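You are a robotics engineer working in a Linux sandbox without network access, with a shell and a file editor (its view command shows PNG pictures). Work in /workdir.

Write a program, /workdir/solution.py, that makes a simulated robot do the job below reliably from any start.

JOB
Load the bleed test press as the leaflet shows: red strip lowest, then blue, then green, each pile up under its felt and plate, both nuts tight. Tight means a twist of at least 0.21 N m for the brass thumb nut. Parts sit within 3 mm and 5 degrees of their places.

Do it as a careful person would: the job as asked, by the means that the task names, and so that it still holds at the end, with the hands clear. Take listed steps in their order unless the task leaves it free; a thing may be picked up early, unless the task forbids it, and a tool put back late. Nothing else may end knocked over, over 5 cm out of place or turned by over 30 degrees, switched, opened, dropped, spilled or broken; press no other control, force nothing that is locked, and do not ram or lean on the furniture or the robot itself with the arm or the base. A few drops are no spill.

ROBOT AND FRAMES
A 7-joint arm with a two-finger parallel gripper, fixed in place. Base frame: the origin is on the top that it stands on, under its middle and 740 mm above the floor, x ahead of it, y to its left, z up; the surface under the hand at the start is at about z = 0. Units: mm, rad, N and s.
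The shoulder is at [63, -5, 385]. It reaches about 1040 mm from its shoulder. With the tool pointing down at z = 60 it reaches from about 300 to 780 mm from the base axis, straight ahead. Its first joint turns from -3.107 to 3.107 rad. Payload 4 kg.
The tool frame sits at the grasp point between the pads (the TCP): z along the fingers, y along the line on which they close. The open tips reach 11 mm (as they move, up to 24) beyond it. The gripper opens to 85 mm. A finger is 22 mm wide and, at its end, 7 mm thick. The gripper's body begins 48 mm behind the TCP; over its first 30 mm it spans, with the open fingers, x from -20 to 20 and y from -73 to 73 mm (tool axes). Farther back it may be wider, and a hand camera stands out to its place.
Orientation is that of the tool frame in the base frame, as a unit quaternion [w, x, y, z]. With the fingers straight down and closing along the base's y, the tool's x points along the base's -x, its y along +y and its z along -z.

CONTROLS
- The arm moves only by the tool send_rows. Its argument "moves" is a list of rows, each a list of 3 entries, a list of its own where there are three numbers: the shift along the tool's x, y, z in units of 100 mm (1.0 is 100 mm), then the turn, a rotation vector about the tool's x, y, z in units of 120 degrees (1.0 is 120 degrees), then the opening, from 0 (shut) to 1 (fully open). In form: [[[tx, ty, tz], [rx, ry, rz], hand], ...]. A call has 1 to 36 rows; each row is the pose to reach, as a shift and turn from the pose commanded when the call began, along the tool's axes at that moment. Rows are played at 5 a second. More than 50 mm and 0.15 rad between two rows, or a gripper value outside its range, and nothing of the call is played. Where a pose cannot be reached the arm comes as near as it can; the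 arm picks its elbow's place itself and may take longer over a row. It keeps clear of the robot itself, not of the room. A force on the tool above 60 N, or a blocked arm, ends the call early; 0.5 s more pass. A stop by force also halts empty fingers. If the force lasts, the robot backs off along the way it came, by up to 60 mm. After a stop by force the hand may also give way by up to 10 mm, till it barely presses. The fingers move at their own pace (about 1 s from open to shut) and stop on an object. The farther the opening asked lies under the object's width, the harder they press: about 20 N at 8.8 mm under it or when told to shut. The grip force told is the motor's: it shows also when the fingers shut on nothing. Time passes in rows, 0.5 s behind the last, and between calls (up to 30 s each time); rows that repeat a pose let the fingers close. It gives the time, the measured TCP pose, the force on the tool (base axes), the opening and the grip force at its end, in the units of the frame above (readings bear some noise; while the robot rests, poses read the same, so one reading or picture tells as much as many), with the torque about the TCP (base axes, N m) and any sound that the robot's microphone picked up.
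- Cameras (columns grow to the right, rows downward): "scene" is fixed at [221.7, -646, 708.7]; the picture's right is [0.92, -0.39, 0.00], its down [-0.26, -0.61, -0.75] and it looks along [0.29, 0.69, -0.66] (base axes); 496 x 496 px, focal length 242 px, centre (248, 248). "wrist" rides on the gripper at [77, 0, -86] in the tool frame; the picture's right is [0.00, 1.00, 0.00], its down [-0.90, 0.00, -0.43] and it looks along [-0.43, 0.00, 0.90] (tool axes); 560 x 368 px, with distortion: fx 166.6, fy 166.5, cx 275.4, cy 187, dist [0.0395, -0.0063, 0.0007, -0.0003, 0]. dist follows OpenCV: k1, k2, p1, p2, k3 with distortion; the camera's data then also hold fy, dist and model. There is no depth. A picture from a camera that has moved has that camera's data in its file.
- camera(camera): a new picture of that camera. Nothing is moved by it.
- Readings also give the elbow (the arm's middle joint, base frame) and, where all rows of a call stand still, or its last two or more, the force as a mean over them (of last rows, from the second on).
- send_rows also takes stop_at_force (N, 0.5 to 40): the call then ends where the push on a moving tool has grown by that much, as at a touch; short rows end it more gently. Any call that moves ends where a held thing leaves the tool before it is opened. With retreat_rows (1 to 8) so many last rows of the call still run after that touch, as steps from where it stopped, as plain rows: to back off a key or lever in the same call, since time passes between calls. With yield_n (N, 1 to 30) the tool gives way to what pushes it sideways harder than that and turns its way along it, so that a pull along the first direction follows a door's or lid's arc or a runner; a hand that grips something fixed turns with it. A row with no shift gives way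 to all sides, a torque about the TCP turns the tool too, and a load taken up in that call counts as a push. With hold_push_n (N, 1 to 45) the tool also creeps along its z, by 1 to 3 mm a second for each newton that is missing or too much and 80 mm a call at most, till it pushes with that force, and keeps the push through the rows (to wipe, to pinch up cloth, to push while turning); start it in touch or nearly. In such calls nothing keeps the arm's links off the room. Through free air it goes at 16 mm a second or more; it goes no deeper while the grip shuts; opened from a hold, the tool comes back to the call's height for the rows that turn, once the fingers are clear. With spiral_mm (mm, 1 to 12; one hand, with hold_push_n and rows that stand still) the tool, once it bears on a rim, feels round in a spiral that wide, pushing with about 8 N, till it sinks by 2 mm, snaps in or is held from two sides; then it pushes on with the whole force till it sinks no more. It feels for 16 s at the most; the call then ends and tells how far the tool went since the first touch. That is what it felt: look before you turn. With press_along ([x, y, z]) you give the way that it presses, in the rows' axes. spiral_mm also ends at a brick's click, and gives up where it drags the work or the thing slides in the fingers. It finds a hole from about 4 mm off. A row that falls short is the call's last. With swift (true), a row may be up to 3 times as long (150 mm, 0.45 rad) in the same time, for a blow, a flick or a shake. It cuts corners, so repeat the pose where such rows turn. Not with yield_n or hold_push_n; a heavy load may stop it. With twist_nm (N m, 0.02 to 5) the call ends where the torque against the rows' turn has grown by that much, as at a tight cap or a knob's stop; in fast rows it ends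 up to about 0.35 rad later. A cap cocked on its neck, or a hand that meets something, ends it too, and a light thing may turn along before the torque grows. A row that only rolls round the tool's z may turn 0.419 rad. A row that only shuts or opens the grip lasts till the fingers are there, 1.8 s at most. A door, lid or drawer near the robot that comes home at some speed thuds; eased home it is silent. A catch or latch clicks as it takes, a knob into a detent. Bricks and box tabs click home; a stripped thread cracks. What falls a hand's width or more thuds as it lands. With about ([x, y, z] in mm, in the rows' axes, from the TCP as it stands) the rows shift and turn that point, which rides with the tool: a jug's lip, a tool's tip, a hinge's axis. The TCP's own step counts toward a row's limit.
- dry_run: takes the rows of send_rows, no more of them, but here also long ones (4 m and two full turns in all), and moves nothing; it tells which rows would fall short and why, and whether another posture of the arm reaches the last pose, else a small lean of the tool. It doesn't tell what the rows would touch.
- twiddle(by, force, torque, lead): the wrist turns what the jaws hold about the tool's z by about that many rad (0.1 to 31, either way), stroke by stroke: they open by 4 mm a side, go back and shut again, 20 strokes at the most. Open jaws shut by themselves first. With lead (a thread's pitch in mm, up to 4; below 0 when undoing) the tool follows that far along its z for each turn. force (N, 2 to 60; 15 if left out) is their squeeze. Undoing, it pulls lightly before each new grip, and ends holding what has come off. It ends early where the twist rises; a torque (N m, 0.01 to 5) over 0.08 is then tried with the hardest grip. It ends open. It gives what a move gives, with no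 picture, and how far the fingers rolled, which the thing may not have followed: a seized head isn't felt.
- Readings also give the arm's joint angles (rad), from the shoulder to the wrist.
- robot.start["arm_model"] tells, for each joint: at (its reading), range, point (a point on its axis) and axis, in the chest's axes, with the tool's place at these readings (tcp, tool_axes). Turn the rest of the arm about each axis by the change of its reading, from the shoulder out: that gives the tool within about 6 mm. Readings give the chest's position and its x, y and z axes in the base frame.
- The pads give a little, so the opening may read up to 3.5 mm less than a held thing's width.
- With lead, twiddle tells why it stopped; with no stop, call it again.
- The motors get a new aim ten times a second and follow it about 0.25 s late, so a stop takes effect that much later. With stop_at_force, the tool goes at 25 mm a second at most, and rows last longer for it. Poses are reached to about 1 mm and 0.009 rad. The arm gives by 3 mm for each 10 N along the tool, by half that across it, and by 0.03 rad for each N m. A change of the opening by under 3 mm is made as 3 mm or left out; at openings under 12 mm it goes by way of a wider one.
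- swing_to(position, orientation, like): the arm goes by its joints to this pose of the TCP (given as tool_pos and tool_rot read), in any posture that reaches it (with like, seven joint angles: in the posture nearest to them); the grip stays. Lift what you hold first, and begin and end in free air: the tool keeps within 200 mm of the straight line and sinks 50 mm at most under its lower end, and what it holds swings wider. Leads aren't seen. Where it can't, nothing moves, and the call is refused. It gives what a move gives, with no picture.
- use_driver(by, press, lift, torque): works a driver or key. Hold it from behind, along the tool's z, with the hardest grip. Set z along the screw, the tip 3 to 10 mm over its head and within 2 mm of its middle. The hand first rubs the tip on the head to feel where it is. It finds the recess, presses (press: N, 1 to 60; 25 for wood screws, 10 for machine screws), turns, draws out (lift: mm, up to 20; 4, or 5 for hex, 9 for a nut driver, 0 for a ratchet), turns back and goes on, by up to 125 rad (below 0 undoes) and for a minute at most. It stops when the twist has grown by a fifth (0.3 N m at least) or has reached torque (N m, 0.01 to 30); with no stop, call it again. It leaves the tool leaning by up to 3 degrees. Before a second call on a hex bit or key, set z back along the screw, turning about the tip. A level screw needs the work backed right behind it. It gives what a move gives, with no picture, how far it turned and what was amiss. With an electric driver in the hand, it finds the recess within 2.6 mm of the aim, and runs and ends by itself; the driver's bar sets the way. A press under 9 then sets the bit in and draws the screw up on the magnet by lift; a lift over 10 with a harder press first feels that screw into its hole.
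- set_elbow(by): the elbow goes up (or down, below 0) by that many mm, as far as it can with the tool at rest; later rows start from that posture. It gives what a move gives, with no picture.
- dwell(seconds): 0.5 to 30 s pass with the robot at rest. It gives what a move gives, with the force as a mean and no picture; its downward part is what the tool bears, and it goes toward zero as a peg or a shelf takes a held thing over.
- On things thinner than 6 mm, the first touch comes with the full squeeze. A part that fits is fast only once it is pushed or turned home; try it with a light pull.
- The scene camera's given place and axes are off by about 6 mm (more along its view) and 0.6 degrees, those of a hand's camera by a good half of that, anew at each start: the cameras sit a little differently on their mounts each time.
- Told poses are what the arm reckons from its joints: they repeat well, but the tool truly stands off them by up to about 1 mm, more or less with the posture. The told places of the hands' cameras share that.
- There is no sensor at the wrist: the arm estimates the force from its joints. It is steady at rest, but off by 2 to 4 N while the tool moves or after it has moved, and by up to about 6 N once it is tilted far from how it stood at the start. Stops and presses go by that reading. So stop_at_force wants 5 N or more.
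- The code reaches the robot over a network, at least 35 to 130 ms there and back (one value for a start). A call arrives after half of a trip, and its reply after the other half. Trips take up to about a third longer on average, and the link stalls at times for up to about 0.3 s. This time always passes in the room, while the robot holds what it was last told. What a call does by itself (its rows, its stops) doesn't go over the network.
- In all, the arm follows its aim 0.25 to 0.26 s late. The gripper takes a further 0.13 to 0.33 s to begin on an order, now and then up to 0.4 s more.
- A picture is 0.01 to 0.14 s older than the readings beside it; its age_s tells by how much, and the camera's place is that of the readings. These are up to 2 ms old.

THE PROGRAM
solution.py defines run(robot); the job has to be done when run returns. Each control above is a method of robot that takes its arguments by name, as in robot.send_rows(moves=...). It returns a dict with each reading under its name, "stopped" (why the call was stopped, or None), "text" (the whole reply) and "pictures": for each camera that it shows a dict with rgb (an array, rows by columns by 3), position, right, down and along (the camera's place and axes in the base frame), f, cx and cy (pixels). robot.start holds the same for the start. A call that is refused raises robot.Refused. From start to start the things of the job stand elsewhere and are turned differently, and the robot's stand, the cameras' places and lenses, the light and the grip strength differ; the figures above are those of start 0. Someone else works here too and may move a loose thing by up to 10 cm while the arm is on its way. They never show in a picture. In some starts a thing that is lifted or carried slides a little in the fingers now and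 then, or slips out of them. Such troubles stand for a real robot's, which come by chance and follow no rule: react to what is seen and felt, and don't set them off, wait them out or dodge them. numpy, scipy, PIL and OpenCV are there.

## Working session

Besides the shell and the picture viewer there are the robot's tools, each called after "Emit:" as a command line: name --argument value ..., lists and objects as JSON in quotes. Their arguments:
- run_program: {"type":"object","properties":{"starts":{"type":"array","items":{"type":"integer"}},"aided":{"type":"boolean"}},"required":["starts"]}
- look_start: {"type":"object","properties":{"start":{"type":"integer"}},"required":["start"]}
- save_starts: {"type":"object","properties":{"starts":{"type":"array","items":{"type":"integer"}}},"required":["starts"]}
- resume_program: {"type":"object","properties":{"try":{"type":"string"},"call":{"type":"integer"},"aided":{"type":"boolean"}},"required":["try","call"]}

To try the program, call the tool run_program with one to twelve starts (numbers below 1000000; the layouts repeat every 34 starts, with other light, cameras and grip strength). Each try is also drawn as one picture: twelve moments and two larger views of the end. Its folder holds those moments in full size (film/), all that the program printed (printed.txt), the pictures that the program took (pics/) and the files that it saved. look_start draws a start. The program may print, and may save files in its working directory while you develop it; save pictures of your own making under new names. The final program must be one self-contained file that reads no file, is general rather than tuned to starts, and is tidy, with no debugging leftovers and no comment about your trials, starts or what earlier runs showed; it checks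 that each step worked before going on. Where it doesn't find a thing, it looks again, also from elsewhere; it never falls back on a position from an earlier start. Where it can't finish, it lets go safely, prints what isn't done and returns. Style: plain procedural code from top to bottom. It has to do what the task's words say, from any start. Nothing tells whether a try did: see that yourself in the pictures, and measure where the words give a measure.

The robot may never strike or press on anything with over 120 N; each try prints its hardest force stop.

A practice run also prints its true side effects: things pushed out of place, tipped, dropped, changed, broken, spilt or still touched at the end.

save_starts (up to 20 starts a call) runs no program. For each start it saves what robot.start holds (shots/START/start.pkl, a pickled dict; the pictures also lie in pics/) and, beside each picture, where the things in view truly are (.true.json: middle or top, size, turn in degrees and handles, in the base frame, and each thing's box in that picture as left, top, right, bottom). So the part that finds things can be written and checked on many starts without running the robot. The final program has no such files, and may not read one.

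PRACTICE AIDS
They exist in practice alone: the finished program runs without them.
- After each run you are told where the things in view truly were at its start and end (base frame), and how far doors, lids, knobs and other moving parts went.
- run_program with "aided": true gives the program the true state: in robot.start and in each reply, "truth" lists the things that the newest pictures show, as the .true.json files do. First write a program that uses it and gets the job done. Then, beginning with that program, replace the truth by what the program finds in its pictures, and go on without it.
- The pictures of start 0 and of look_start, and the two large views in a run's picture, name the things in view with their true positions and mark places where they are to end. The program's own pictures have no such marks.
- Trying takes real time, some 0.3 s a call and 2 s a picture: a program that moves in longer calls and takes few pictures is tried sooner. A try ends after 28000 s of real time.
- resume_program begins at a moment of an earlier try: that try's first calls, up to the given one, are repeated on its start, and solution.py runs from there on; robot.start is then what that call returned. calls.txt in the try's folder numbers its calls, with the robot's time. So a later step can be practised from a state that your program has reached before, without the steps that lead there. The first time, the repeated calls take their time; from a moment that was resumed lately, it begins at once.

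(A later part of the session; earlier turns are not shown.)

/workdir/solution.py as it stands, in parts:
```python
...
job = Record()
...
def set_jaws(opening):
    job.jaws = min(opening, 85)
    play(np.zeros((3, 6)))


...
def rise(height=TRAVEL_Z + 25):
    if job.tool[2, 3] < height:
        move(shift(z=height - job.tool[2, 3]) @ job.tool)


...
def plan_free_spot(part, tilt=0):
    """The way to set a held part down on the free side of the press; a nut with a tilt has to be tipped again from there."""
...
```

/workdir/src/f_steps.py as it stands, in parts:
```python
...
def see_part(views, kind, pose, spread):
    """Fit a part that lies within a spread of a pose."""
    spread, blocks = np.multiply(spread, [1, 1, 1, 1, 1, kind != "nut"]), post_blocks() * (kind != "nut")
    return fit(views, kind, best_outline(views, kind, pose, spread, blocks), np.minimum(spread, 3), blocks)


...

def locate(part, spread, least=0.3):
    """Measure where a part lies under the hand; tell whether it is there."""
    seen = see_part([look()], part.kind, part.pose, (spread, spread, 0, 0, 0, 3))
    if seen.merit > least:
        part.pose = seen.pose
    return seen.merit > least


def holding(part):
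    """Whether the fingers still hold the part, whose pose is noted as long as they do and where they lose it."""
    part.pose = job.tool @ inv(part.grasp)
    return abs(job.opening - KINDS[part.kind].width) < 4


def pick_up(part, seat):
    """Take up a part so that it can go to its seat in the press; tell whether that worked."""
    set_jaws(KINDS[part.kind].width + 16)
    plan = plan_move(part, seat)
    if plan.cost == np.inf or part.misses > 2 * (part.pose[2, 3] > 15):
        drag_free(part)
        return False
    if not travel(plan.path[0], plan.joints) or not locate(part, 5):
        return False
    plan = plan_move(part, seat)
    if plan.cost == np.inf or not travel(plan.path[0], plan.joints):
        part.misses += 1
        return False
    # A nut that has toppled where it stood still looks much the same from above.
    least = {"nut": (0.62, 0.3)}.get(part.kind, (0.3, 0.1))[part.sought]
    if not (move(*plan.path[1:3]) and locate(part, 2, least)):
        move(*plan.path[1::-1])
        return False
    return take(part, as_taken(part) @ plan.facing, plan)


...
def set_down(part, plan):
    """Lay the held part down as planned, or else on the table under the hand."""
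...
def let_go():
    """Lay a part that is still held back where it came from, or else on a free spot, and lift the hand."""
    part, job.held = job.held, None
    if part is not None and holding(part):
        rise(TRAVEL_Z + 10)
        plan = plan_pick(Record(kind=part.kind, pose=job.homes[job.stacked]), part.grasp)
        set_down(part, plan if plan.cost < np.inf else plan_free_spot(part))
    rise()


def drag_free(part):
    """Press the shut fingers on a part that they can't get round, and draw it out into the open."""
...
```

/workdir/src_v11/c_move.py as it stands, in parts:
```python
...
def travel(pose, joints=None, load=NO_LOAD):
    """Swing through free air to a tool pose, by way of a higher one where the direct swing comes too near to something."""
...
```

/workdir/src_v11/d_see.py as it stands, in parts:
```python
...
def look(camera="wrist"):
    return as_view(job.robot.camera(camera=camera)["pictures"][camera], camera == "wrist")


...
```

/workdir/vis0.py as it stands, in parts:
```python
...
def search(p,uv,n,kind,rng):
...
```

View /workdir/pics/a.png

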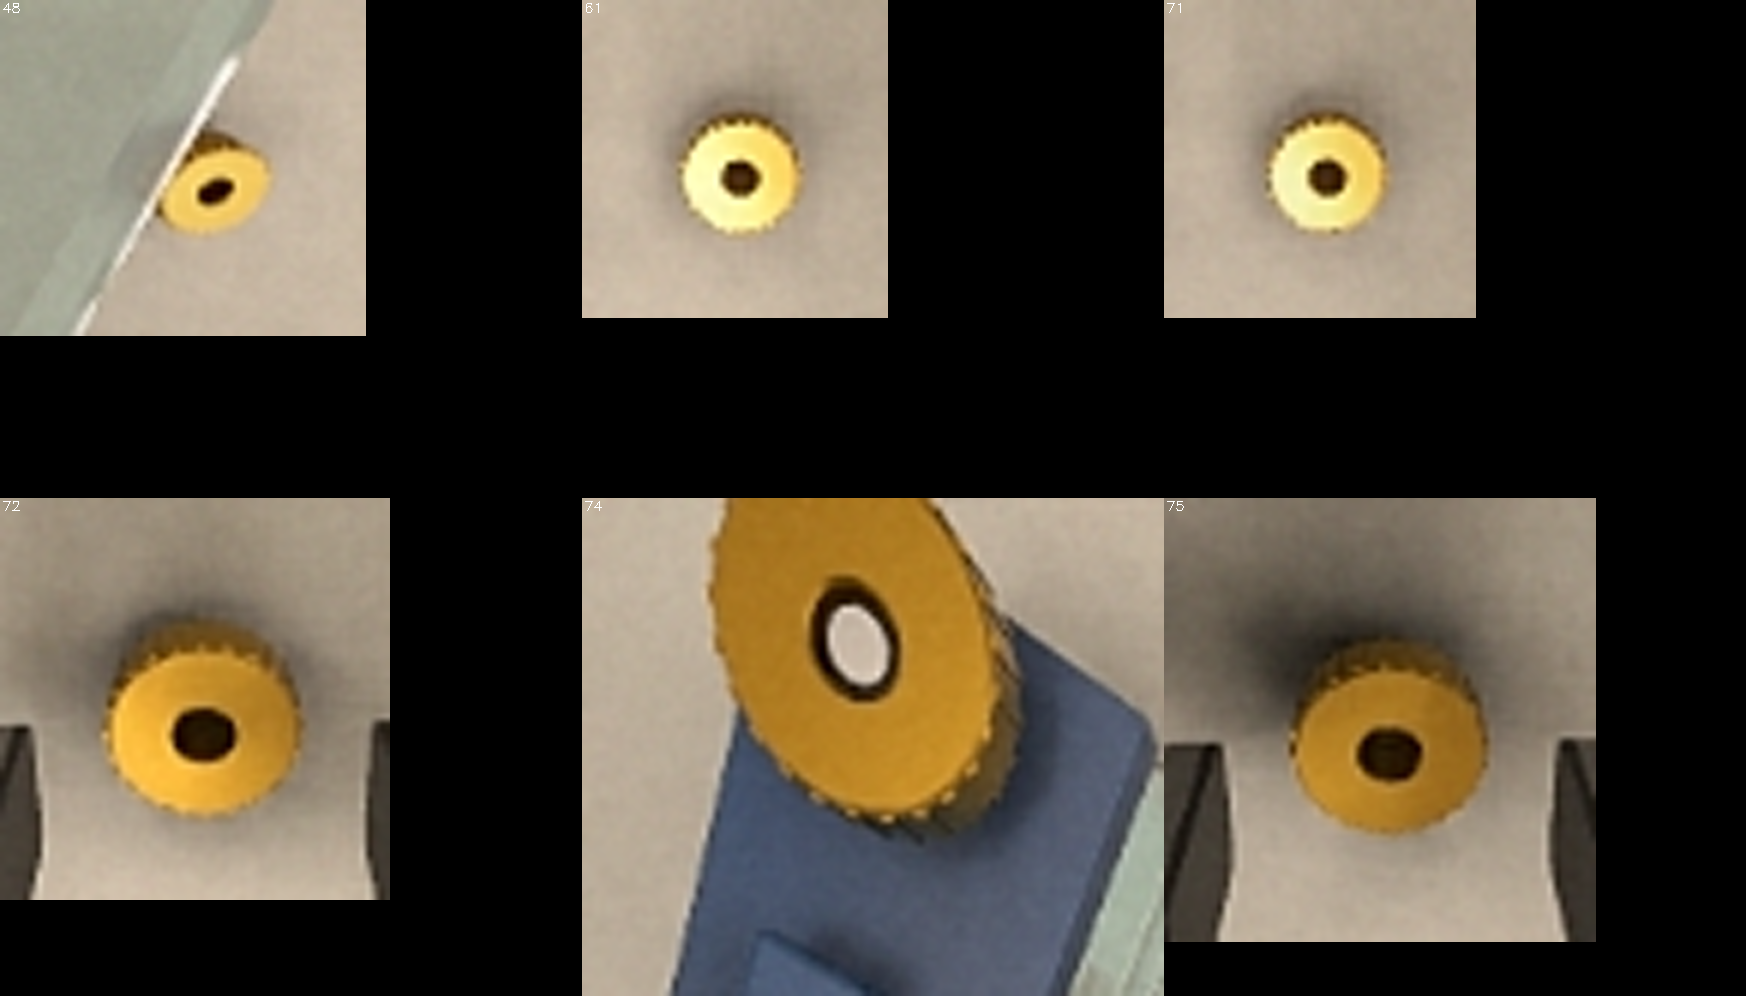

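```bash
cd /workdir && python3 - <<'E'
import glob,re
from collections import Counter
n=0; C=Counter()
for f in sorted(glob.glob('runs/0[3-5]*_start*/log.txt')):
    for l in open(f):
        m=re.search(r'fit locate (.*) v (\d+) .* s(\S+) m(\S+) err\[(\S+) (\S+) z(\S+) y(\S+)\] tilt (\d+)',l)
        if not m: continue
        n+=1
        s,me,x,y,z,yw,t=map(float,m.groups()[2:])
        good=max(abs(x),abs(y))<4
        if me<=0.3: C[(round(s,1),good)]+=1
        if s>0.55 and me<=0.35 or (m.group(1)=='nut' and good and me<0.62): print(f[5:17],*m.groups())
print(n,sorted(C.items()))
E
```

```text
031_start45/ nut 116 0.50 0.50 -1.2 1.1 -3.0 0.0 45
031_start49/ nut 88 0.56 0.56 -1.6 -0.3 -3.0 0.0 46
033_start117 nut 47 0.61 0.61 -0.8 -0.1 0.0 0.0 0
038_start126 plate 106 0.86 0.00 0.8 0.1 -0.5 -0.4 0
038_start126 plate 116 0.82 0.00 0.8 0.2 -0.5 -0.6 0
038_start126 plate 126 0.75 0.00 0.7 -0.1 -0.5 -0.5 0
038_start126 plate 136 0.79 0.00 0.6 0.2 -0.5 -0.5 0
038_start126 plate 146 0.71 0.00 0.7 0.3 -0.5 -0.6 0
038_start126 plate 156 0.86 0.00 0.8 0.3 -0.5 -0.4 0
038_start126 plate 166 0.82 0.00 0.7 -0.1 -0.5 -0.5 0
038_start126 plate 176 0.86 0.00 1.0 0.3 -0.5 -0.5 0
038_start126 plate 186 0.79 0.00 0.5 0.1 -0.5 -0.5 0
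038_start126 plate 196 0.79 0.00 0.7 0.2 -0.5 -0.5 0
038_start126 plate 206 0.86 0.00 0.8 0.1 -0.5 -0.5 0
038_start126 plate 216 0.82 0.00 0.7 0.3 -0.5 -0.5 0
038_start126 plate 226 0.71 0.00 1.0 0.1 -0.5 -0.5 0
038_start126 plate 236 0.82 0.00 0.9 0.2 -0.5 -0.5 0
038_start126 plate 246 0.79 0.00 0.6 0.5 -0.5 -0.5 0
038_start132 nut 86 0.56 0.14 9.4 0.6 0.0 0.0 0
046_start137 bar 45 0.59 0.00 57.8 49.4 0.0 3.1 0
051_start401 nut 51 0.78 0.00 -1.1 -0.0 0.0 0.0 0
051_start401 nut 61 0.81 0.20 -0.9 0.1 0.0 0.0 0
051_start401 nut 71 0.78 0.39 -0.9 -0.1 0.0 0.0 0
1658 [((0.2, False), 1), ((0.2, True), 3), ((0.4, False), 3), ((0.5, False), 2), ((0.5, True), 1), ((0.6, False), 2), ((0.7, True), 2), ((0.8, True), 11), ((0.9, True), 4)]
```

```bash
cd /workdir && python3 - <<'E'
p='src/f_steps.py'; s=open(p).read()
old=s[s.index("def locate(part"):s.index("def holding(part)")]
new='''def locate(part, spread, least=0.3):
    """Measure where a part lies under the hand; tell whether it is there.

    Glare may hide its colour, so a clear outline will do for a part that has been found again from all sides.
    """
    seen = see_part([look()], part.kind, part.pose, (spread, spread, 0, 0, 0, 3))
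    there = seen.merit > least or part.sought and seen.share > 0.7
    if there:
        part.pose = seen.pose
    return there


'''
s=s.replace(old,new)
old="    if not travel(plan.path[0], plan.joints) or not locate(part, 5):\n"
assert old in s
s=s.replace(old,"    if not travel(plan.path[0], plan.joints) or not (locate(part, 5) or part.sought):\n")
open(p,'w').write(s)
E
diff src/f_steps.py src_v11/f_steps.py; ./build.sh
```

```text
210,211c210
<     wide, near = (see_part(views, kind, job.press @ seat, (spread, spread, 0, 0, 0, spread)) for spread in (4, 1))
<     seen = near if near.merit > wide.merit + 0.1 else wide  # glare beside a felt can pass for more of it
---
>     seen = see_part(views, kind, job.press @ seat, (4, 4, 0, 0, 0, 4))
219,222c218
<     """Measure where a part lies under the hand; tell whether it is there.
< 
<     Glare may hide its colour, so a clear outline will do for a part that has been found again from all sides.
<     """
---
>     """Measure where a part lies under the hand; tell whether it is there."""
224,225c220
<     there = seen.merit > least or part.sought and seen.share > 0.7
<     if there:
---
>     if seen.merit > least:
227c222
<     return there
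---
>     return seen.merit > least
243c238
<     if not travel(plan.path[0], plan.joints) or not (locate(part, 5) or part.sought):
---
>     if not travel(plan.path[0], plan.joints) or not locate(part, 5):
1505 solution.py
```

Emit:
run_program --starts '[422,423,424,425,426,427,428,429,430,431,432,433]' --aided true

```text
start 422: the program ran to its end; ended at 1530 s after 741 calls; force stops 0; side effects: none; picture: runs/052_start422/film.png
truly, at the start (base frame, mm): red carpet strip middle [595.0, 223.0, 23.0], turned 2.0 degrees; white felt pad middle [723.0, 150.0, 19.0], turned 2.0 degrees; clear press plate middle [189.0, 122.0, 20.0], turned 6.0 degrees; blue carpet strip middle [592.0, 301.0, 23.0], turned 2.0 degrees; white felt pad middle [719.0, 228.0, 19.0], turned 2.0 degrees; clear press plate middle [179.0, 211.0, 20.0], turned 6.0 degrees; green carpet strip middle [599.0, 145.0, 23.0], turned 2.0 degrees; white felt pad middle [716.0, 306.0, 19.0], turned 2.0 degrees; clear press plate middle [169.0, 300.0, 20.0], turned 6.0 degrees; blue pressure bar middle [550.0, -11.0, 13.0], turned -150.0 degrees; brass thumb nut middle [344.0, -19.0, 8.0], turned -3.0 degrees; brass thumb nut middle [408.0, 39.0, 8.0], turned -8.0 degrees; bleed test press middle [430.0, 200.0, 55.0], turned 0.0 degrees; specimen board middle [657.0, 225.0, 9.0], turned 2.0 degrees; leaflet middle [354.0, 458.0, 133.0], turned 0.0 degrees
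truly, at the end (base frame, mm): red carpet strip middle [429.0, 200.0, 23.0], turned 0.0 degrees; white felt pad middle [429.0, 199.0, 31.0], turned 0.0 degrees; clear press plate middle [429.0, 200.0, 75.0], turned 0.0 degrees; blue carpet strip middle [430.0, 200.0, 43.0], turned 0.0 degrees; white felt pad middle [428.0, 200.0, 51.0], turned 0.0 degrees; clear press plate middle [429.0, 200.0, 55.0], turned 0.0 degrees; green carpet strip middle [430.0, 200.0, 63.0], turned 0.0 degrees; white felt pad middle [429.0, 201.0, 71.0], turned 1.0 degrees; clear press plate middle [429.0, 200.0, 35.0], turned 0.0 degrees; blue pressure bar middle [429.0, 200.0, 91.0], turned 180.0 degrees; brass thumb nut middle [372.0, 199.0, 96.0], turned -59.0 degrees; brass thumb nut middle [488.0, 200.0, 95.0], turned -68.0 degrees; bleed test press middle [430.0, 199.0, 55.0], turned 0.0 degrees; leaflet middle [354.0, 458.0, 133.0], turned 0.0 degrees; plate board middle [179.0, 211.0, 9.0], turned 6.0 degrees; specimen board middle [657.0, 225.0, 9.0], turned 2.0 degrees
The press is loaded and both nuts are tight.
t=1529

start 423: the program ran to its end; ended at 1042 s after 601 calls; force stops 0; side effects: none; picture: runs/052_start423/film.png
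truly, at the start (base frame, mm): red carpet strip middle [548.0, 105.0, 23.0], turned -6.0 degrees; white felt pad middle [663.0, 15.0, 19.0], turned -6.0 degrees; clear press plate middle [189.0, 75.0, 20.0], turned -5.0 degrees; blue carpet strip middle [555.0, 182.0, 23.0], turned -6.0 degrees; white felt pad middle [671.0, 92.0, 19.0], turned -6.0 degrees; clear press plate middle [197.0, 165.0, 20.0], turned -5.0 degrees; green carpet strip middle [540.0, 27.0, 23.0], turned -6.0 degrees; white felt pad middle [679.0, 170.0, 19.0], turned -6.0 degrees; clear press plate middle [205.0, 254.0, 20.0], turned -5.0 degrees; blue pressure bar middle [371.0, 330.0, 13.0], turned -3.0 degrees; brass thumb nut middle [391.0, 46.0, 8.0], turned 25.0 degrees; brass thumb nut middle [408.0, 116.0, 8.0], turned -19.0 degrees; leaflet middle [466.0, 494.0, 133.0], turned -7.0 degrees; bleed test press middle [380.0, 200.0, 55.0], turned 0.0 degrees; plate board middle [197.0, 165.0, 9.0], turned -5.0 degrees
truly, at the end (base frame, mm): red carpet strip middle [379.0, 200.0, 23.0], turned 0.0 degrees; white felt pad middle [380.0, 199.0, 31.0], turned 1.0 degrees; clear press plate middle [379.0, 200.0, 75.0], turned 0.0 degrees; blue carpet strip middle [380.0, 200.0, 43.0], turned 0.0 degrees; white felt pad middle [381.0, 200.0, 51.0], turned 0.0 degrees; clear press plate middle [379.0, 200.0, 55.0], turned 1.0 degrees; green carpet strip middle [380.0, 200.0, 63.0], turned 0.0 degrees; clear press plate middle [379.0, 200.0, 35.0], turned 1.0 degrees; blue pressure bar middle [380.0, 200.0, 90.0], turned 1.0 degrees; brass thumb nut middle [438.0, 200.0, 95.0], turned -63.0 degrees; brass thumb nut middle [322.0, 199.0, 95.0], turned -35.0 degrees; bleed test press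 middle [380.0, 200.0, 55.0], turned 0.0 degrees; plate board middle [197.0, 165.0, 9.0], turned -5.0 degrees; leaflet middle [466.0, 494.0, 133.0], turned -7.0 degrees; specimen board middle [609.0, 99.0, 9.0], turned -6.0 degrees
The press is loaded and both nuts are tight.
t=1042

start 424: the program ran to its end; ended at 1293 s after 699 calls; force stops 0; side effects: none; picture: runs/052_start424/film.png
truly, at the start (base frame, mm): red carpet strip middle [643.0, 238.0, 23.0], turned 0.0 degrees; white felt pad middle [766.0, 160.0, 19.0], turned 0.0 degrees; clear press plate middle [196.0, 93.0, 20.0], turned 2.0 degrees; blue carpet strip middle [643.0, 316.0, 23.0], turned 0.0 degrees; white felt pad middle [767.0, 238.0, 19.0], turned 0.0 degrees; clear press plate middle [192.0, 183.0, 20.0], turned 2.0 degrees; green carpet strip middle [642.0, 160.0, 23.0], turned 0.0 degrees; white felt pad middle [767.0, 316.0, 19.0], turned 0.0 degrees; clear press plate middle [189.0, 273.0, 20.0], turned 2.0 degrees; blue pressure bar middle [475.0, 303.0, 13.0], turned -3.0 degrees; brass thumb nut middle [435.0, 83.0, 8.0], turned -112.0 degrees; brass thumb nut middle [496.0, 37.0, 8.0], turned -166.0 degrees; bleed test press middle [430.0, 200.0, 55.0], turned 0.0 degrees; specimen board middle [705.0, 238.0, 9.0], turned 0.0 degrees; leaflet middle [325.0, 482.0, 133.0], turned -8.0 degrees; plate board middle [192.0, 183.0, 9.0], turned 2.0 degrees
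truly, at the end (base frame, mm): clear press plate middle [430.0, 200.0, 75.0], turned 0.0 degrees; blue carpet strip middle [431.0, 200.0, 43.0], turned 1.0 degrees; clear press plate middle [431.0, 200.0, 55.0], turned 1.0 degrees; green carpet strip middle [430.0, 200.0, 63.0], turned 1.0 degrees; clear press plate middle [430.0, 200.0, 35.0], turned 0.0 degrees; blue pressure bar middle [431.0, 199.0, 91.0], turned 0.0 degrees; brass thumb nut middle [372.0, 200.0, 96.0], turned -169.0 degrees; brass thumb nut middle [488.0, 200.0, 95.0], turned 124.0 degrees; bleed test press middle [430.0, 200.0, 55.0], turned 0.0 degrees; plate board middle [192.0, 183.0, 9.0], turned 2.0 degrees; leaflet middle [325.0, 482.0, 133.0], turned -8.0 degrees; specimen board middle [705.0, 238.0, 9.0], turned 0.0 degrees
The press is loaded and both nuts are tight.
t=1293 felt@315 felt@379 bar@611

start 425: the program ran to its end; ended at 1093 s after 639 calls; force stops 0; side effects: none; picture: runs/052_start425/film.png
truly, at the start (base frame, mm): red carpet strip middle [652.0, 221.0, 23.0], turned -5.0 degrees; white felt pad middle [769.0, 133.0, 19.0], turned -5.0 degrees; clear press plate middle [242.0, 120.0, 20.0], turned 23.0 degrees; blue carpet strip middle [659.0, 299.0, 23.0], turned -5.0 degrees; white felt pad middle [775.0, 210.0, 19.0], turned -5.0 degrees; clear press plate middle [207.0, 204.0, 20.0], turned 23.0 degrees; green carpet strip middle [645.0, 143.0, 23.0], turned -5.0 degrees; white felt pad middle [782.0, 288.0, 19.0], turned -5.0 degrees; clear press plate middle [173.0, 287.0, 20.0], turned 23.0 degrees; blue pressure bar middle [459.0, 301.0, 13.0], turned 170.0 degrees; brass thumb nut middle [485.0, 113.0, 8.0], turned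 164.0 degrees; brass thumb nut middle [343.0, -7.0, 8.0], turned 88.0 degrees; strip holder middle [628.0, -360.0, 33.0], turned -90.0 degrees; strip holder middle [686.0, -360.0, 33.0], turned -90.0 degrees; blue fade strip middle [628.0, -465.0, 56.0], turned -90.0 degrees; strip holder middle [744.0, -360.0, 33.0], turned -90.0 degrees
truly, at the end (base frame, mm): white felt pad middle [429.0, 200.0, 31.0], turned 0.0 degrees; clear press plate middle [430.0, 200.0, 75.0], turned 0.0 degrees; blue carpet strip middle [430.0, 200.0, 43.0], turned 0.0 degrees; clear press plate middle [429.0, 200.0, 55.0], turned 0.0 degrees; clear press plate middle [429.0, 200.0, 35.0], turned 0.0 degrees; blue pressure bar middle [429.0, 200.0, 91.0], turned -180.0 degrees; brass thumb nut middle [372.0, 200.0, 96.0], turned 168.0 degrees; brass thumb nut middle [488.0, 200.0, 95.0], turned 27.0 degrees; bleed test press middle [430.0, 200.0, 55.0], turned 0.0 degrees; plate board middle [207.0, 204.0, 9.0], turned 23.0 degrees; leaflet middle [408.0, 460.0, 133.0], turned 2.0 degrees; specimen board middle [714.0, 216.0, 9.0], turned -5.0 degrees
The press is loaded and both nuts are tight.
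t=1093

start 426: the program ran to its end; ended at 1451 s after 761 calls; force stops 0; side effects: none; picture: runs/052_start426/film.png
truly, at the start (base frame, mm): red carpet strip middle [575.0, 324.0, 23.0], turned 27.0 degrees; white felt pad middle [721.0, 310.0, 19.0], turned 27.0 degrees; clear press plate middle [383.0, -88.0, 20.0], turned 38.0 degrees; blue carpet strip middle [540.0, 394.0, 23.0], turned 27.0 degrees; white felt pad middle [686.0, 380.0, 19.0], turned 27.0 degrees; clear press plate middle [327.0, -18.0, 20.0], turned 38.0 degrees; green carpet strip middle [610.0, 254.0, 23.0], turned 27.0 degrees; white felt pad middle [650.0, 449.0, 19.0], turned 27.0 degrees; clear press plate middle [272.0, 53.0, 20.0], turned 38.0 degrees; blue pressure bar middle [362.0, 253.0, 13.0], turned -120.0 degrees; brass thumb nut middle [565.0, -22.0, 8.0], turned -73.0 degrees; bleed test press middle [445.0, 163.0, 55.0], turned 45.0 degrees; plate board middle [327.0, -18.0, 9.0], turned 38.0 degrees
truly, at the end (base frame, mm): clear press plate middle [446.0, 162.0, 35.0], turned 45.0 degrees; blue carpet strip middle [446.0, 163.0, 43.0], turned 45.0 degrees; clear press plate middle [445.0, 162.0, 55.0], turned 45.0 degrees; green carpet strip middle [445.0, 163.0, 63.0], turned 45.0 degrees; clear press plate middle [445.0, 163.0, 75.0], turned 45.0 degrees; blue pressure bar middle [446.0, 163.0, 91.0], turned -135.0 degrees; brass thumb nut middle [404.0, 122.0, 95.0], turned -78.0 degrees; brass thumb nut middle [486.0, 204.0, 95.0], turned -92.0 degrees; bleed test press middle [445.0, 163.0, 55.0], turned 45.0 degrees; plate board middle [327.0, -18.0, 9.0], turned 38.0 degrees; leaflet middle [279.0, 447.0, 133.0],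 turned 44.0 degrees; specimen board middle [630.0, 352.0, 9.0], turned 27.0 degrees
The press is loaded and both nuts are tight.
t=1450 plate@224 nut@654 nut@756 nut@867

start 427: the program ran to its end; ended at 1151 s after 638 calls; force stops 0; side effects: none; picture: runs/052_start427/film.png
truly, at the start (base frame, mm): red carpet strip middle [605.0, 259.0, 23.0], turned 12.0 degrees; white felt pad middle [742.0, 209.0, 19.0], turned 12.0 degrees; clear press plate middle [222.0, 129.0, 20.0], turned 7.0 degrees; blue carpet strip middle [588.0, 336.0, 23.0], turned 12.0 degrees; white felt pad middle [726.0, 286.0, 19.0], turned 12.0 degrees; clear press plate middle [211.0, 218.0, 20.0], turned 7.0 degrees; green carpet strip middle [621.0, 183.0, 23.0], turned 12.0 degrees; white felt pad middle [709.0, 362.0, 19.0], turned 12.0 degrees; clear press plate middle [199.0, 308.0, 20.0], turned 7.0 degrees; blue pressure bar middle [381.0, 376.0, 13.0], turned 18.0 degrees; brass thumb nut middle [494.0, 126.0, 8.0], turned -48.0 degrees; brass thumb nut middle [343.0, 67.0, 8.0], turned 148.0 degrees; bleed test press middle [430.0, 250.0, 55.0], turned 0.0 degrees; strip holder middle [628.0, -310.0, 33.0], turned -90.0 degrees; specimen board middle [665.0, 273.0, 9.0], turned 12.0 degrees; strip holder middle [686.0, -310.0, 33.0], turned -90.0 degrees
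truly, at the end (base frame, mm): clear press plate middle [431.0, 250.0, 75.0], turned 0.0 degrees; blue carpet strip middle [430.0, 250.0, 43.0], turned 0.0 degrees; white felt pad middle [429.0, 250.0, 51.0], turned 0.0 degrees; clear press plate middle [429.0, 250.0, 55.0], turned 0.0 degrees; green carpet strip middle [429.0, 250.0, 63.0], turned 0.0 degrees; clear press plate middle [429.0, 250.0, 35.0], turned 0.0 degrees; blue pressure bar middle [429.0, 250.0, 90.0], turned 0.0 degrees; brass thumb nut middle [372.0, 250.0, 95.0], turned -147.0 degrees; brass thumb nut middle [488.0, 250.0, 95.0], turned 45.0 degrees; bleed test press middle [430.0, 250.0, 55.0], turned 0.0 degrees; plate board middle [211.0, 218.0, 9.0], turned 7.0 degrees; leaflet middle [442.0, 569.0, 133.0], turned 0.0 degrees; specimen board middle [665.0, 273.0, 9.0], turned 12.0 degrees
The press is loaded and both nuts are tight.
t=1151 plate@215

start 428: the program ran to its end; ended at 1061 s after 611 calls; force stops 0; side effects: none; picture: runs/052_start428/film.png
truly, at the start (base frame, mm): red carpet strip middle [132.0, -642.0, 23.0], turned -114.0 degrees; white felt pad middle [11.0, -724.0, 19.0], turned -114.0 degrees; clear press plate middle [32.0, -250.0, 20.0], turned -86.0 degrees; blue carpet strip middle [204.0, -674.0, 23.0], turned -114.0 degrees; white felt pad middle [82.0, -756.0, 19.0], turned -114.0 degrees; clear press plate middle [122.0, -244.0, 20.0], turned -86.0 degrees; green carpet strip middle [61.0, -610.0, 23.0], turned -114.0 degrees; white felt pad middle [153.0, -787.0, 19.0], turned -114.0 degrees; clear press plate middle [212.0, -238.0, 20.0], turned -86.0 degrees; blue pressure bar middle [322.0, -452.0, 13.0], turned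 -75.0 degrees; brass thumb nut middle [103.0, -407.0, 8.0], turned -165.0 degrees; brass thumb nut middle [10.0, -487.0, 8.0], turned -175.0 degrees; bleed test press middle [200.0, -430.0, 55.0], turned -90.0 degrees; specimen board middle [107.0, -699.0, 9.0], turned -114.0 degrees; plate board middle [122.0, -244.0, 9.0], turned -86.0 degrees
truly, at the end (base frame, mm): clear press plate middle [200.0, -429.0, 75.0], turned -90.0 degrees; blue carpet strip middle [200.0, -431.0, 43.0], turned -90.0 degrees; clear press plate middle [201.0, -429.0, 55.0], turned -90.0 degrees; green carpet strip middle [200.0, -430.0, 63.0], turned -89.0 degrees; clear press plate middle [200.0, -429.0, 35.0], turned -90.0 degrees; blue pressure bar middle [200.0, -429.0, 91.0], turned -90.0 degrees; brass thumb nut middle [200.0, -488.0, 96.0], turned -160.0 degrees; brass thumb nut middle [200.0, -372.0, 95.0], turned 115.0 degrees; bleed test press middle [200.0, -430.0, 55.0], turned -90.0 degrees; specimen board middle [107.0, -699.0, 9.0], turned -114.0 degrees; leaflet middle [502.0, -464.0, 133.0], turned -94.0 degrees; plate board middle [122.0, -244.0, 9.0], turned -86.0 degrees
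The press is loaded and both nuts are tight.
t=1060

start 429: the program ran to its end; ended at 1092 s after 618 calls; force stops 0; side effects: none; picture: runs/052_start429/film.png
truly, at the start (base frame, mm): red carpet strip middle [592.0, 131.0, 23.0], turned -6.0 degrees; white felt pad middle [707.0, 40.0, 19.0], turned -6.0 degrees; clear press plate middle [194.0, 88.0, 20.0], turned -7.0 degrees; blue carpet strip middle [601.0, 209.0, 23.0], turned -6.0 degrees; white felt pad middle [715.0, 117.0, 19.0], turned -6.0 degrees; clear press plate middle [205.0, 177.0, 20.0], turned -7.0 degrees; green carpet strip middle [583.0, 54.0, 23.0], turned -6.0 degrees; white felt pad middle [724.0, 195.0, 19.0], turned -6.0 degrees; clear press plate middle [216.0, 267.0, 20.0], turned -7.0 degrees; blue pressure bar middle [436.0, 252.0, 13.0], turned -19.0 degrees; brass thumb nut middle [388.0, 21.0, 8.0], turned 118.0 degrees; brass thumb nut middle [335.0, -25.0, 8.0], turned -177.0 degrees; specimen board middle [654.0, 124.0, 9.0], turned -6.0 degrees; bleed test press middle [380.0, 150.0, 55.0], turned 0.0 degrees; leaflet middle [277.0, 436.0, 133.0], turned 0.0 degrees; plate board middle [205.0, 177.0, 9.0], turned -7.0 degrees
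truly, at the end (base frame, mm): red carpet strip middle [380.0, 150.0, 23.0], turned 0.0 degrees; white felt pad middle [380.0, 151.0, 31.0], turned 0.0 degrees; clear press plate middle [380.0, 151.0, 75.0], turned 0.0 degrees; blue carpet strip middle [381.0, 150.0, 43.0], turned 0.0 degrees; white felt pad middle [380.0, 150.0, 51.0], turned 0.0 degrees; clear press plate middle [381.0, 150.0, 55.0], turned -180.0 degrees; green carpet strip middle [380.0, 150.0, 63.0], turned 0.0 degrees; clear press plate middle [380.0, 150.0, 35.0], turned 0.0 degrees; blue pressure bar middle [381.0, 151.0, 91.0], turned 0.0 degrees; brass thumb nut middle [438.0, 150.0, 95.0], turned 50.0 degrees; brass thumb nut middle [322.0, 150.0, 95.0], turned 119.0 degrees; bleed test press middle [380.0, 150.0, 55.0], turned 0.0 degrees; plate board middle [205.0, 177.0, 9.0], turned -7.0 degrees; leaflet middle [277.0, 436.0, 133.0], turned 0.0 degrees; specimen board middle [654.0, 124.0, 9.0], turned -6.0 degrees
The press is loaded and both nuts are tight.
t=1092

start 430: the program ran to its end; ended at 1219 s after 677 calls; force stops 0; side effects: none; picture: runs/052_start430/film.png
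truly, at the start (base frame, mm): red carpet strip middle [640.0, 244.0, 23.0], turned 26.0 degrees; white felt pad middle [785.0, 229.0, 19.0], turned 26.0 degrees; clear press plate middle [183.0, 198.0, 20.0], turned 2.0 degrees; blue carpet strip middle [605.0, 314.0, 23.0], turned 26.0 degrees; white felt pad middle [751.0, 299.0, 19.0], turned 26.0 degrees; clear press plate middle [181.0, 288.0, 20.0], turned 2.0 degrees; green carpet strip middle [674.0, 174.0, 23.0], turned 26.0 degrees; white felt pad middle [717.0, 369.0, 19.0], turned 26.0 degrees; clear press plate middle [178.0, 378.0, 20.0], turned 2.0 degrees; blue pressure bar middle [383.0, 351.0, 13.0], turned -13.0 degrees; brass thumb nut middle [333.0, 67.0, 8.0], turned 133.0 degrees; brass thumb nut middle [305.0, 225.0, 8.0], turned 174.0 degrees; bleed test press middle [430.0, 250.0, 55.0], turned 0.0 degrees; leaflet middle [442.0, 541.0, 133.0], turned 2.0 degrees; plate board middle [181.0, 288.0, 9.0], turned 2.0 degrees; specimen board middle [695.0, 271.0, 9.0], turned 26.0 degrees
truly, at the end (base frame, mm): red carpet strip middle [430.0, 251.0, 23.0], turned 0.0 degrees; white felt pad middle [431.0, 250.0, 51.0], turned 0.0 degrees; clear press plate middle [430.0, 251.0, 75.0], turned 0.0 degrees; blue carpet strip middle [430.0, 250.0, 43.0], turned 0.0 degrees; clear press plate middle [430.0, 250.0, 35.0], turned 0.0 degrees; green carpet strip middle [431.0, 250.0, 63.0], turned 0.0 degrees; clear press plate middle [430.0, 250.0, 55.0], turned 0.0 degrees; blue pressure bar middle [431.0, 250.0, 91.0], turned 0.0 degrees; brass thumb nut middle [488.0, 250.0, 95.0], turned 67.0 degrees; brass thumb nut middle [372.0, 250.0, 95.0], turned 142.0 degrees; bleed test press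 middle [430.0, 250.0, 55.0], turned 0.0 degrees; plate board middle [181.0, 288.0, 9.0], turned 2.0 degrees; leaflet middle [442.0, 541.0, 133.0], turned 2.0 degrees; specimen board middle [695.0, 271.0, 9.0], turned 26.0 degrees
The press is loaded and both nuts are tight.
t=1219

start 431: the program ran to its end; ended at 1190 s after 616 calls; force stops 0; side effects: none; picture: runs/052_start431/film.png
truly, at the start (base frame, mm): red carpet strip middle [593.0, 212.0, 23.0], turned -2.0 degrees; white felt pad middle [715.0, 130.0, 19.0], turned -2.0 degrees; clear press plate middle [221.0, 40.0, 20.0], turned 10.0 degrees; blue carpet strip middle [596.0, 290.0, 23.0], turned -2.0 degrees; white felt pad middle [717.0, 208.0, 19.0], turned -2.0 degrees; clear press plate middle [206.0, 128.0, 20.0], turned 10.0 degrees; green carpet strip middle [591.0, 134.0, 23.0], turned -2.0 degrees; white felt pad middle [720.0, 286.0, 19.0], turned -2.0 degrees; clear press plate middle [190.0, 217.0, 20.0], turned 10.0 degrees; blue pressure bar middle [295.0, 299.0, 13.0], turned -4.0 degrees; brass thumb nut middle [420.0, -7.0, 8.0], turned 127.0 degrees; brass thumb nut middle [500.0, 1.0, 8.0], turned 107.0 degrees; leaflet middle [413.0, 485.0, 133.0], turned -4.0 degrees; bleed test press middle [430.0, 200.0, 55.0], turned 0.0 degrees; specimen board middle [655.0, 210.0, 9.0], turned -2.0 degrees
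truly, at the end (base frame, mm): red carpet strip middle [430.0, 200.0, 23.0], turned 0.0 degrees; clear press plate middle [429.0, 200.0, 75.0], turned 0.0 degrees; blue carpet strip middle [430.0, 200.0, 43.0], turned 0.0 degrees; clear press plate middle [429.0, 200.0, 55.0], turned 0.0 degrees; green carpet strip middle [429.0, 200.0, 63.0], turned 0.0 degrees; clear press plate middle [430.0, 200.0, 35.0], turned 0.0 degrees; blue pressure bar middle [429.0, 201.0, 91.0], turned 0.0 degrees; brass thumb nut middle [372.0, 200.0, 96.0], turned 72.0 degrees; brass thumb nut middle [488.0, 200.0, 95.0], turned 38.0 degrees; bleed test press middle [430.0, 200.0, 55.0], turned 0.0 degrees; plate board middle [206.0, 128.0, 9.0], turned 10.0 degrees; leaflet middle [413.0, 485.0, 133.0], turned -4.0 degrees; specimen board middle [655.0, 210.0, 9.0], turned -2.0 degrees
The press is loaded and both nuts are tight.
t=1189

start 432: the program ran to its end; ended at 1059 s after 610 calls; force stops 0; side effects: none; picture: runs/052_start432/film.png
truly, at the start (base frame, mm): red carpet strip middle [522.0, 334.0, 23.0], turned 36.0 degrees; white felt pad middle [668.0, 343.0, 19.0], turned 36.0 degrees; clear press plate middle [350.0, -95.0, 20.0], turned 41.0 degrees; blue carpet strip middle [476.0, 397.0, 23.0], turned 36.0 degrees; white felt pad middle [622.0, 406.0, 19.0], turned 36.0 degrees; clear press plate middle [291.0, -27.0, 20.0], turned 41.0 degrees; green carpet strip middle [567.0, 271.0, 23.0], turned 36.0 degrees; white felt pad middle [577.0, 470.0, 19.0], turned 36.0 degrees; clear press plate middle [232.0, 41.0, 20.0], turned 41.0 degrees; blue pressure bar middle [335.0, 237.0, 13.0], turned -145.0 degrees; brass thumb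 nut middle [458.0, -37.0, 8.0], turned 108.0 degrees; brass thumb nut middle [384.0, 52.0, 8.0], turned 124.0 degrees; leaflet middle [258.0, 415.0, 133.0], turned 44.0 degrees; specimen board middle [572.0, 370.0, 9.0], turned 36.0 degrees; bleed test press middle [445.0, 163.0, 55.0], turned 45.0 degrees
truly, at the end (base frame, mm): clear press plate middle [445.0, 162.0, 35.0], turned 45.0 degrees; blue carpet strip middle [444.0, 162.0, 43.0], turned 45.0 degrees; clear press plate middle [445.0, 162.0, 55.0], turned 45.0 degrees; clear press plate middle [444.0, 162.0, 75.0], turned 45.0 degrees; blue pressure bar middle [445.0, 163.0, 91.0], turned -135.0 degrees; brass thumb nut middle [486.0, 204.0, 95.0], turned 83.0 degrees; brass thumb nut middle [404.0, 121.0, 95.0], turned 79.0 degrees; bleed test press middle [445.0, 163.0, 55.0], turned 45.0 degrees; plate board middle [291.0, -27.0, 9.0], turned 41.0 degrees; leaflet middle [258.0, 415.0, 133.0], turned 44.0 degrees; specimen board middle [572.0, 370.0, 9.0], turned 36.0 degrees
The press is loaded and both nuts are tight.
t=1058

start 433: the program ran to its end; ended at 1171 s after 670 calls; force stops 0; side effects: none; picture: runs/052_start433/film.png
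truly, at the start (base frame, mm): red carpet strip middle [595.0, 239.0, 23.0], turned 6.0 degrees; white felt pad middle [727.0, 175.0, 19.0], turned 6.0 degrees; clear press plate middle [238.0, 70.0, 20.0], turned 11.0 degrees; blue carpet strip middle [587.0, 316.0, 23.0], turned 6.0 degrees; white felt pad middle [719.0, 252.0, 19.0], turned 6.0 degrees; clear press plate middle [221.0, 158.0, 20.0], turned 11.0 degrees; green carpet strip middle [604.0, 161.0, 23.0], turned 6.0 degrees; white felt pad middle [710.0, 330.0, 19.0], turned 6.0 degrees; clear press plate middle [204.0, 247.0, 20.0], turned 11.0 degrees; blue pressure bar middle [409.0, 294.0, 13.0], turned -176.0 degrees; brass thumb nut middle [386.0, 359.0, 8.0], turned 135.0 degrees; brass thumb nut middle [725.0, 67.0, 8.0], turned -109.0 degrees; strip holder middle [628.0, -360.0, 33.0], turned -90.0 degrees; strip holder middle [686.0, -360.0, 33.0], turned -90.0 degrees; bleed test press middle [430.0, 200.0, 55.0], turned 0.0 degrees
truly, at the end (base frame, mm): red carpet strip middle [430.0, 200.0, 23.0], turned 0.0 degrees; clear press plate middle [430.0, 201.0, 75.0], turned 0.0 degrees; blue carpet strip middle [430.0, 200.0, 43.0], turned 0.0 degrees; white felt pad middle [429.0, 200.0, 51.0], turned 0.0 degrees; clear press plate middle [429.0, 200.0, 55.0], turned 0.0 degrees; green carpet strip middle [429.0, 200.0, 63.0], turned 0.0 degrees; clear press plate middle [429.0, 200.0, 35.0], turned 0.0 degrees; blue pressure bar middle [429.0, 201.0, 91.0], turned -180.0 degrees; brass thumb nut middle [372.0, 200.0, 96.0], turned 20.0 degrees; brass thumb nut middle [488.0, 200.0, 95.0], turned -168.0 degrees; bleed test press middle [430.0, 200.0, 55.0], turned 0.0 degrees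; plate board middle [221.0, 158.0, 9.0], turned 11.0 degrees; leaflet middle [408.0, 500.0, 133.0], turned 1.0 degrees; specimen board middle [657.0, 246.0, 9.0], turned 6.0 degrees
The press is loaded and both nuts are tight.
t=1170 nut@550
```

```bash
cd /workdir; cp -r src src_v12; python3 rel.py 52 | grep -c '!' ; python3 rel.py 52 | grep '!\|PRESS'; python3 drops.py 52; grep -h "TW\|NUT " runs/052_start422/log.txt | cut -c1-130 | sed 's/q \[.*\] (/(/' | grep NUT; grep PICK runs/052_start422/log.txt | head -2
for p in "424 270 400" "426 175 230" "426 570 890" "427 165 220" "433 490 555"; do set -- $p; echo == $1; awk -v a=$2 -v b=$3 '$1>=a && $1<=b' runs/052_start$1/log.txt | grep -v "PLAN\|spot\|TRAVEL\|fit measure\|fit search\|fit survey\|fit follow\|SURVEY" | cut -c1-150 | head -26; done
```

```text
0
424 t315 real felt z29t1/180 noput z49t0/180 OK
424 t611 real bar z0t0/0 OK
426 t224 real plate z17t0/0 OK
426 t654 real nut z14t90/90 z14t90/90 z0t0/0 OK
427 t215 real plate z17t0/0 OK
433 t550 real nut z0t0/0 OK
 899.7 NUT 58.0 0.26 False ([(96.0, -24.0)], [0.0])
 941.7 NUT -58.0 0.26 False ([(96.0, 7.0)], [0.0])
 967.9 NUT 58.0 0.26 True ([(96.0, -58.0)], [0.0])
 993.8 NUT -58.0 0.26 True ([(96.0, -43.0)], [0.0])
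1043.3 NUT 58.0 0.33 False ([(96.0, -63.0)], [0.0])
1095.5 NUT -58.0 0.33 False ([(96.0, -54.0)], [0.0])
1135.8 NUT 58.0 0.26 True ([(96.0, -64.0)], [0.0])
1187.8 NUT -58.0 0.26 False ([(96.0, -57.0)], [0.0])
1253.6 NUT 58.0 0.26 False ([(96.0, -65.0)], [0.0])
1286.6 NUT -58.0 0.26 True ([(96.0, -57.0)], [0.0])
1354.0 NUT 58.0 0.26 False ([(96.0, -67.0)], [0.0])
1389.0 NUT -58.0 0.26 True ([(96.0, -58.0)], [0.0])
1433.7 NUT 58.0 0.26 True ([(95.0, -68.0)], [0.0])
1482.7 NUT -58.0 0.26 False ([(96.0, -59.0)], [0.0])
1505.8 NUT 58.0 0.26 True ([(95.0, -68.0)], [0.0])
1528.1 NUT -58.0 0.26 True ([(96.0, -59.0)], [0.0])
 100.7 PICK red strip True op 40.0 grip 19.3 tip -1.8
 139.7 PICK felt True op 40.0 grip 18.6 tip -4.0
== 424
 272.9   STOP the held thing left the tool; the commanded pose is now the  (611.7 154.3 144.9 y0.2 t8.0) F [-1.1, -1.0, 0.4] T 0.21 op 30.0  ['put_in'
 272.9 PUT felt False
 315.6 FOUND felt (619.8 150.3 28.6 y11.2 t0.9) err[-0.1 0.3 z0.6 y0.2] tilt 180
 315.6   fit <genexpr> blue strip v 31 (431.4 199.6 38.0 y0.5 t0.0) s1.00 m1.00 err[-0.6 -0.4 z0.5 y0.5] tilt 0
 315.6   fit <genexpr> blue strip v 31 (431.4 199.6 38.0 y0.5 t0.0) s0.99 m0.99 err[-0.6 -0.4 z0.5 y0.5] tilt 0
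 332.3   fit locate felt v 36 (619.6 150.3 28.6 y11.3 t0.9) s1.00 m1.00 err[-0.4 0.4 z0.6 y0.3] tilt 180
 335.3   fit locate felt v 37 (620.1 150.2 28.6 y11.4 t0.9) s1.00 m1.00 err[0.1 0.2 z0.6 y0.4] tilt 180
 345.8 PICK felt True op 40.0 grip 23.4 tip 0.8
 348.5   hold (430.7 81.1 133.6 y0.2 t1.3) err[0.7 0.1 z1.6 y0.2] tilt 180 tip -0.1 op 40.0
 348.5   fit <genexpr> blue strip v 38 (431.7 199.3 38.0 y0.6 t0.0) s1.00 m1.00 err[-0.3 -0.6 z0.5 y0.6] tilt 0
 348.5   fit <genexpr> blue strip v 38 (431.7 199.4 38.0 y0.5 t0.0) s1.00 m1.00 err[-0.3 -0.6 z0.5 y0.5] tilt 0
 353.9   STOP stopped in row 1: the held thing left the tool; the commande (428.5 199.2 139.9 y0.3 t1.3) F [-0.1, 0.3, -0.4] T 0.15 op 30.4  ['settle'
 354.7 PUT felt False
 379.5 FOUND felt (429.7 198.7 49.0 y1.7 t0.0) err[0.7 -0.3 z0.0 y-0.3] tilt 180
 398.0   fit locate plate v 43 (192.3 182.9 17.0 y2.1 t0.0) s0.96 m0.96 err[0.3 -0.1 z-0.5 y0.1] tilt 0
== 426
 181.7   STOP stopped in row 7: the held thing left the tool; the commande (383.1 -88.2 145.1 y37.9 t0.5) F [1.2, 0.5, 1.6] T -0.16 op 46.0  ['take', 
 182.5 PICK plate False op 46.0 grip 0.0 
 224.4 FOUND plate (383.7 -89.1 17.0 y38.0 t0.0) err[0.4 -0.5 z-0.5 y-0.0] tilt 0
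 224.4   fit <genexpr> felt v 24 (445.4 163.2 29.0 y45.1 t0.0) s0.92 m0.92 err[0.4 -0.1 z0.0 y0.1] tilt 0
 224.4   fit <genexpr> felt v 24 (445.4 163.2 29.0 y45.1 t0.0) s0.92 m0.92 err[0.4 -0.1 z0.0 y0.1] tilt 0
== 426
 573.2   STOP stopped in row 9: the force on the tool changed by as much a (486.7 203.8 122.0 y45.0 t1.2) F [2.4, -0.1, 1.1] T 0.04 op 27.2  ['lower_o
 573.2 LOWERED nut True 1.1
 575.9 PUT nut True
 580.8   fit locate nut v 60 (735.7 193.0 0.0 y0.0 t0.0) s0.72 m0.72 err[0.7 -0.0 z0.0 y0.0] tilt 0
 583.9   fit locate nut v 61 (735.7 193.3 0.0 y0.0 t0.0) s0.88 m0.88 err[0.7 0.3 z0.0 y0.0] tilt 0
 594.9 PICK nut True op 27.2 grip 22.2 tip 1.9
 597.6   STOP the held thing left the tool; the commanded pose is now the  (609.3 90.0 156.5 y38.8 t0.6) F [0.4, -1.7, -1.2] T -0.13 op 18.0  ['put_in
 597.6   SOUND thud
 597.6 PUT nut False
 654.4 NUTSEARCH [653.5 176.6  14. ] tilt 90 az -10 TRUE [([653.0, 176.0, 14.0], 90)] v 70
 654.4 FOUND nut (645.6 178.0 14.0 y-10.0 t90.0) err[0.0 0.7 z0.0 y0.0] tilt 90
 669.6 TAKE True op 27.2 lean -0 off [ 0.2 -0.   0. ]
 693.8   STOP stopped in row 11: the force on the tool changed by as much  (495.5 14.1 38.4 y15.1 t0.5) F [1.3, -1.5, 0.0] T 0.02 op 26.8  ['feel_to',
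 699.8 SETDOWN nut cost 0 (496.1 14.8 3.4 y14.9 t0.1) planned (495.9 14.6 0.0 y15.1 t0.0)
 756.5 NUTSEARCH [493.8  14.6  14. ] tilt 90 az 20 TRUE [([493.0, 14.0, 14.0], 90)] v 79
 756.5 FOUND nut (486.3 11.9 14.0 y20.0 t90.0) err[0.0 0.3 z0.0 y0.0] tilt 90
 776.2 TAKE True op 27.2 lean 45 off [-0.2  0.  -0.3]
 809.7 SETDOWN nut cost 0 (595.2 113.3 0.7 y15.2 t0.3) planned (594.5 113.4 0.0 y15.0 t0.0)
 867.6 NUTSEARCH [594.2 113.9   8. ] tilt 0 az 0 TRUE [([593.0, 114.0, 8.0], 0)] v 88
 867.6 FOUND nut (594.2 113.9 0.0 y0.0 t0.0) err[1.2 -0.1 z0.0 y0.0] tilt 0
 871.5   fit locate nut v 89 (594.3 113.8 0.0 y0.0 t0.0) s0.75 m0.75 err[1.3 -0.2 z0.0 y0.0] tilt 0
 874.5   fit locate nut v 90 (594.4 113.9 0.0 y0.0 t0.0) s1.00 m1.00 err[1.4 -0.1 z0.0 y0.0] tilt 0
 884.3 PICK nut True op 28.0 grip 25.3 tip 2.8
 887.8   hold (488.8 38.8 133.5 y44.9 t0.2) err[1.2 -0.1 z0.5 y0.0] tilt 0 tip 1.4 op 28.0
== 427
 174.2   STOP stopped in row 7: the held thing left the tool; the commande (200.6 307.7 146.1 y6.8 t0.2) F [-1.8, 0.0, 1.1] T 0.1 op 45.6  ['take', 'g
 174.9 PICK plate False op 45.6 grip 0.0 
 215.8 FOUND plate (200.3 306.9 17.0 y6.8 t0.0) err[0.3 -0.1 z-0.5 y-0.2] tilt 0
 215.8   fit <genexpr> felt v 24 (430.5 249.5 29.0 y-0.1 t0.0) s0.93 m0.93 err[0.5 -0.5 z0.0 y-0.1] tilt 0
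 215.8   fit <genexpr> felt v 24 (430.5 249.5 29.0 y-0.1 t0.0) s0.93 m0.93 err[0.5 -0.5 z0.0 y-0.1] tilt 0
== 433
 491.2   fit locate nut v 50 (385.1 359.4 0.0 y0.0 t0.0) s0.72 m0.72 err[-0.9 0.4 z0.0 y0.0] tilt 0
 498.5   fit locate nut v 51 (382.7 358.5 0.0 y0.0 t0.0) s0.22 m0.00 err[-63.3 15.5 z0.0 y0.0] tilt 0
 500.2 PICK nut False op 44.3 grip 0.1 
 550.3 NUTSEARCH [448.4 342.3   8. ] tilt 0 az 0 TRUE [([449.0, 342.0, 8.0], 0)] v 60
 550.3 FOUND nut (448.4 342.3 0.0 y0.0 t0.0) err[-0.6 0.3 z0.0 y0.0] tilt 0
 554.2   fit locate nut v 61 (447.9 342.0 0.0 y0.0 t0.0) s0.72 m0.72 err[-1.1 0.0 z0.0 y0.0] tilt 0
```

```bash
cd /workdir && python3 - <<'E'
p='src/f_steps.py'; s=open(p).read()
old='''    """Lay a part that is still held back where it came from, or else on a free spot, and lift the hand."""
'''
new='''    """Lay a part that is still held back where it came from, or else on a free spot; free the fingers and lift the hand."""
'''
assert old in s; s=s.replace(old,new)
old='''        set_down(part, plan if plan.cost < np.inf else plan_free_spot(part))
    rise()
'''
new='''        set_down(part, plan if plan.cost < np.inf else plan_free_spot(part))
    elif job.opening > job.jaws + 3:
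        set_jaws(job.opening + 10)
    rise()
'''
assert old in s; s=s.replace(old,new)
open(p,'w').write(s)
E
./build.sh final; grep -n "job.jaws" solution.py
python3 - <<'E'
import ast,re
src=open('/workdir/solution.py').read(); T=ast.parse(src)
names=[]
for n in T.body:
    if isinstance(n,ast.FunctionDef): names.append(n.name)
    elif isinstance(n,ast.Assign): names+=[x.id for t in n.targets for x in ast.walk(t) if isinstance(x,ast.Name)]
    elif isinstance(n,(ast.Import,ast.ImportFrom)): names+=[(a.asname or a.name) for a in n.names]
used=[x.id for x in ast.walk(T) if isinstance(x,ast.Name) and isinstance(x.ctx,ast.Load)]
print('unused',[n for n in names if n not in used])
for f in [n for n in ast.walk(T) if isinstance(n,ast.FunctionDef)]:
    st={x.id for x in ast.walk(f) if isinstance(x,ast.Name) and isinstance(x.ctx,ast.Store)}|{a.arg for a in f.args.args}
    ld={x.id for x in ast.walk(f) if isinstance(x,ast.Name) and isinstance(x.ctx,ast.Load)}
    if st-ld-{'_'}: print(f.name,st-ld-{'_'})
print('longest',max(map(len,src.splitlines())), 'over 130:',sum(len(l)>130 for l in src.splitlines()))
print([l.strip() for l in src.splitlines() if re.search(r'trial|debug|TODO|earlier|start \d|print\(',l)])
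E
```

```text
1432 solution.py
284:    rows = [[list(six[:3] / 100), list(six[3:] / np.radians(120)), job.jaws / 85] for six in sixes]
289:    job.jaws = min(opening, 85)
1163:    elif job.opening > job.jaws + 3:
1382:        job.jaws = 38
1392:        job.jaws = 38
unused ['map_coordinates', 'run']
longest 144 over 130: 11
['print("The press is loaded and both nuts are tight.")', 'print(f"Not done: {\', \'.join(STACK[job.stacked:] + [\'tightening the nuts\'])}. Reason: {trouble}.")']
```

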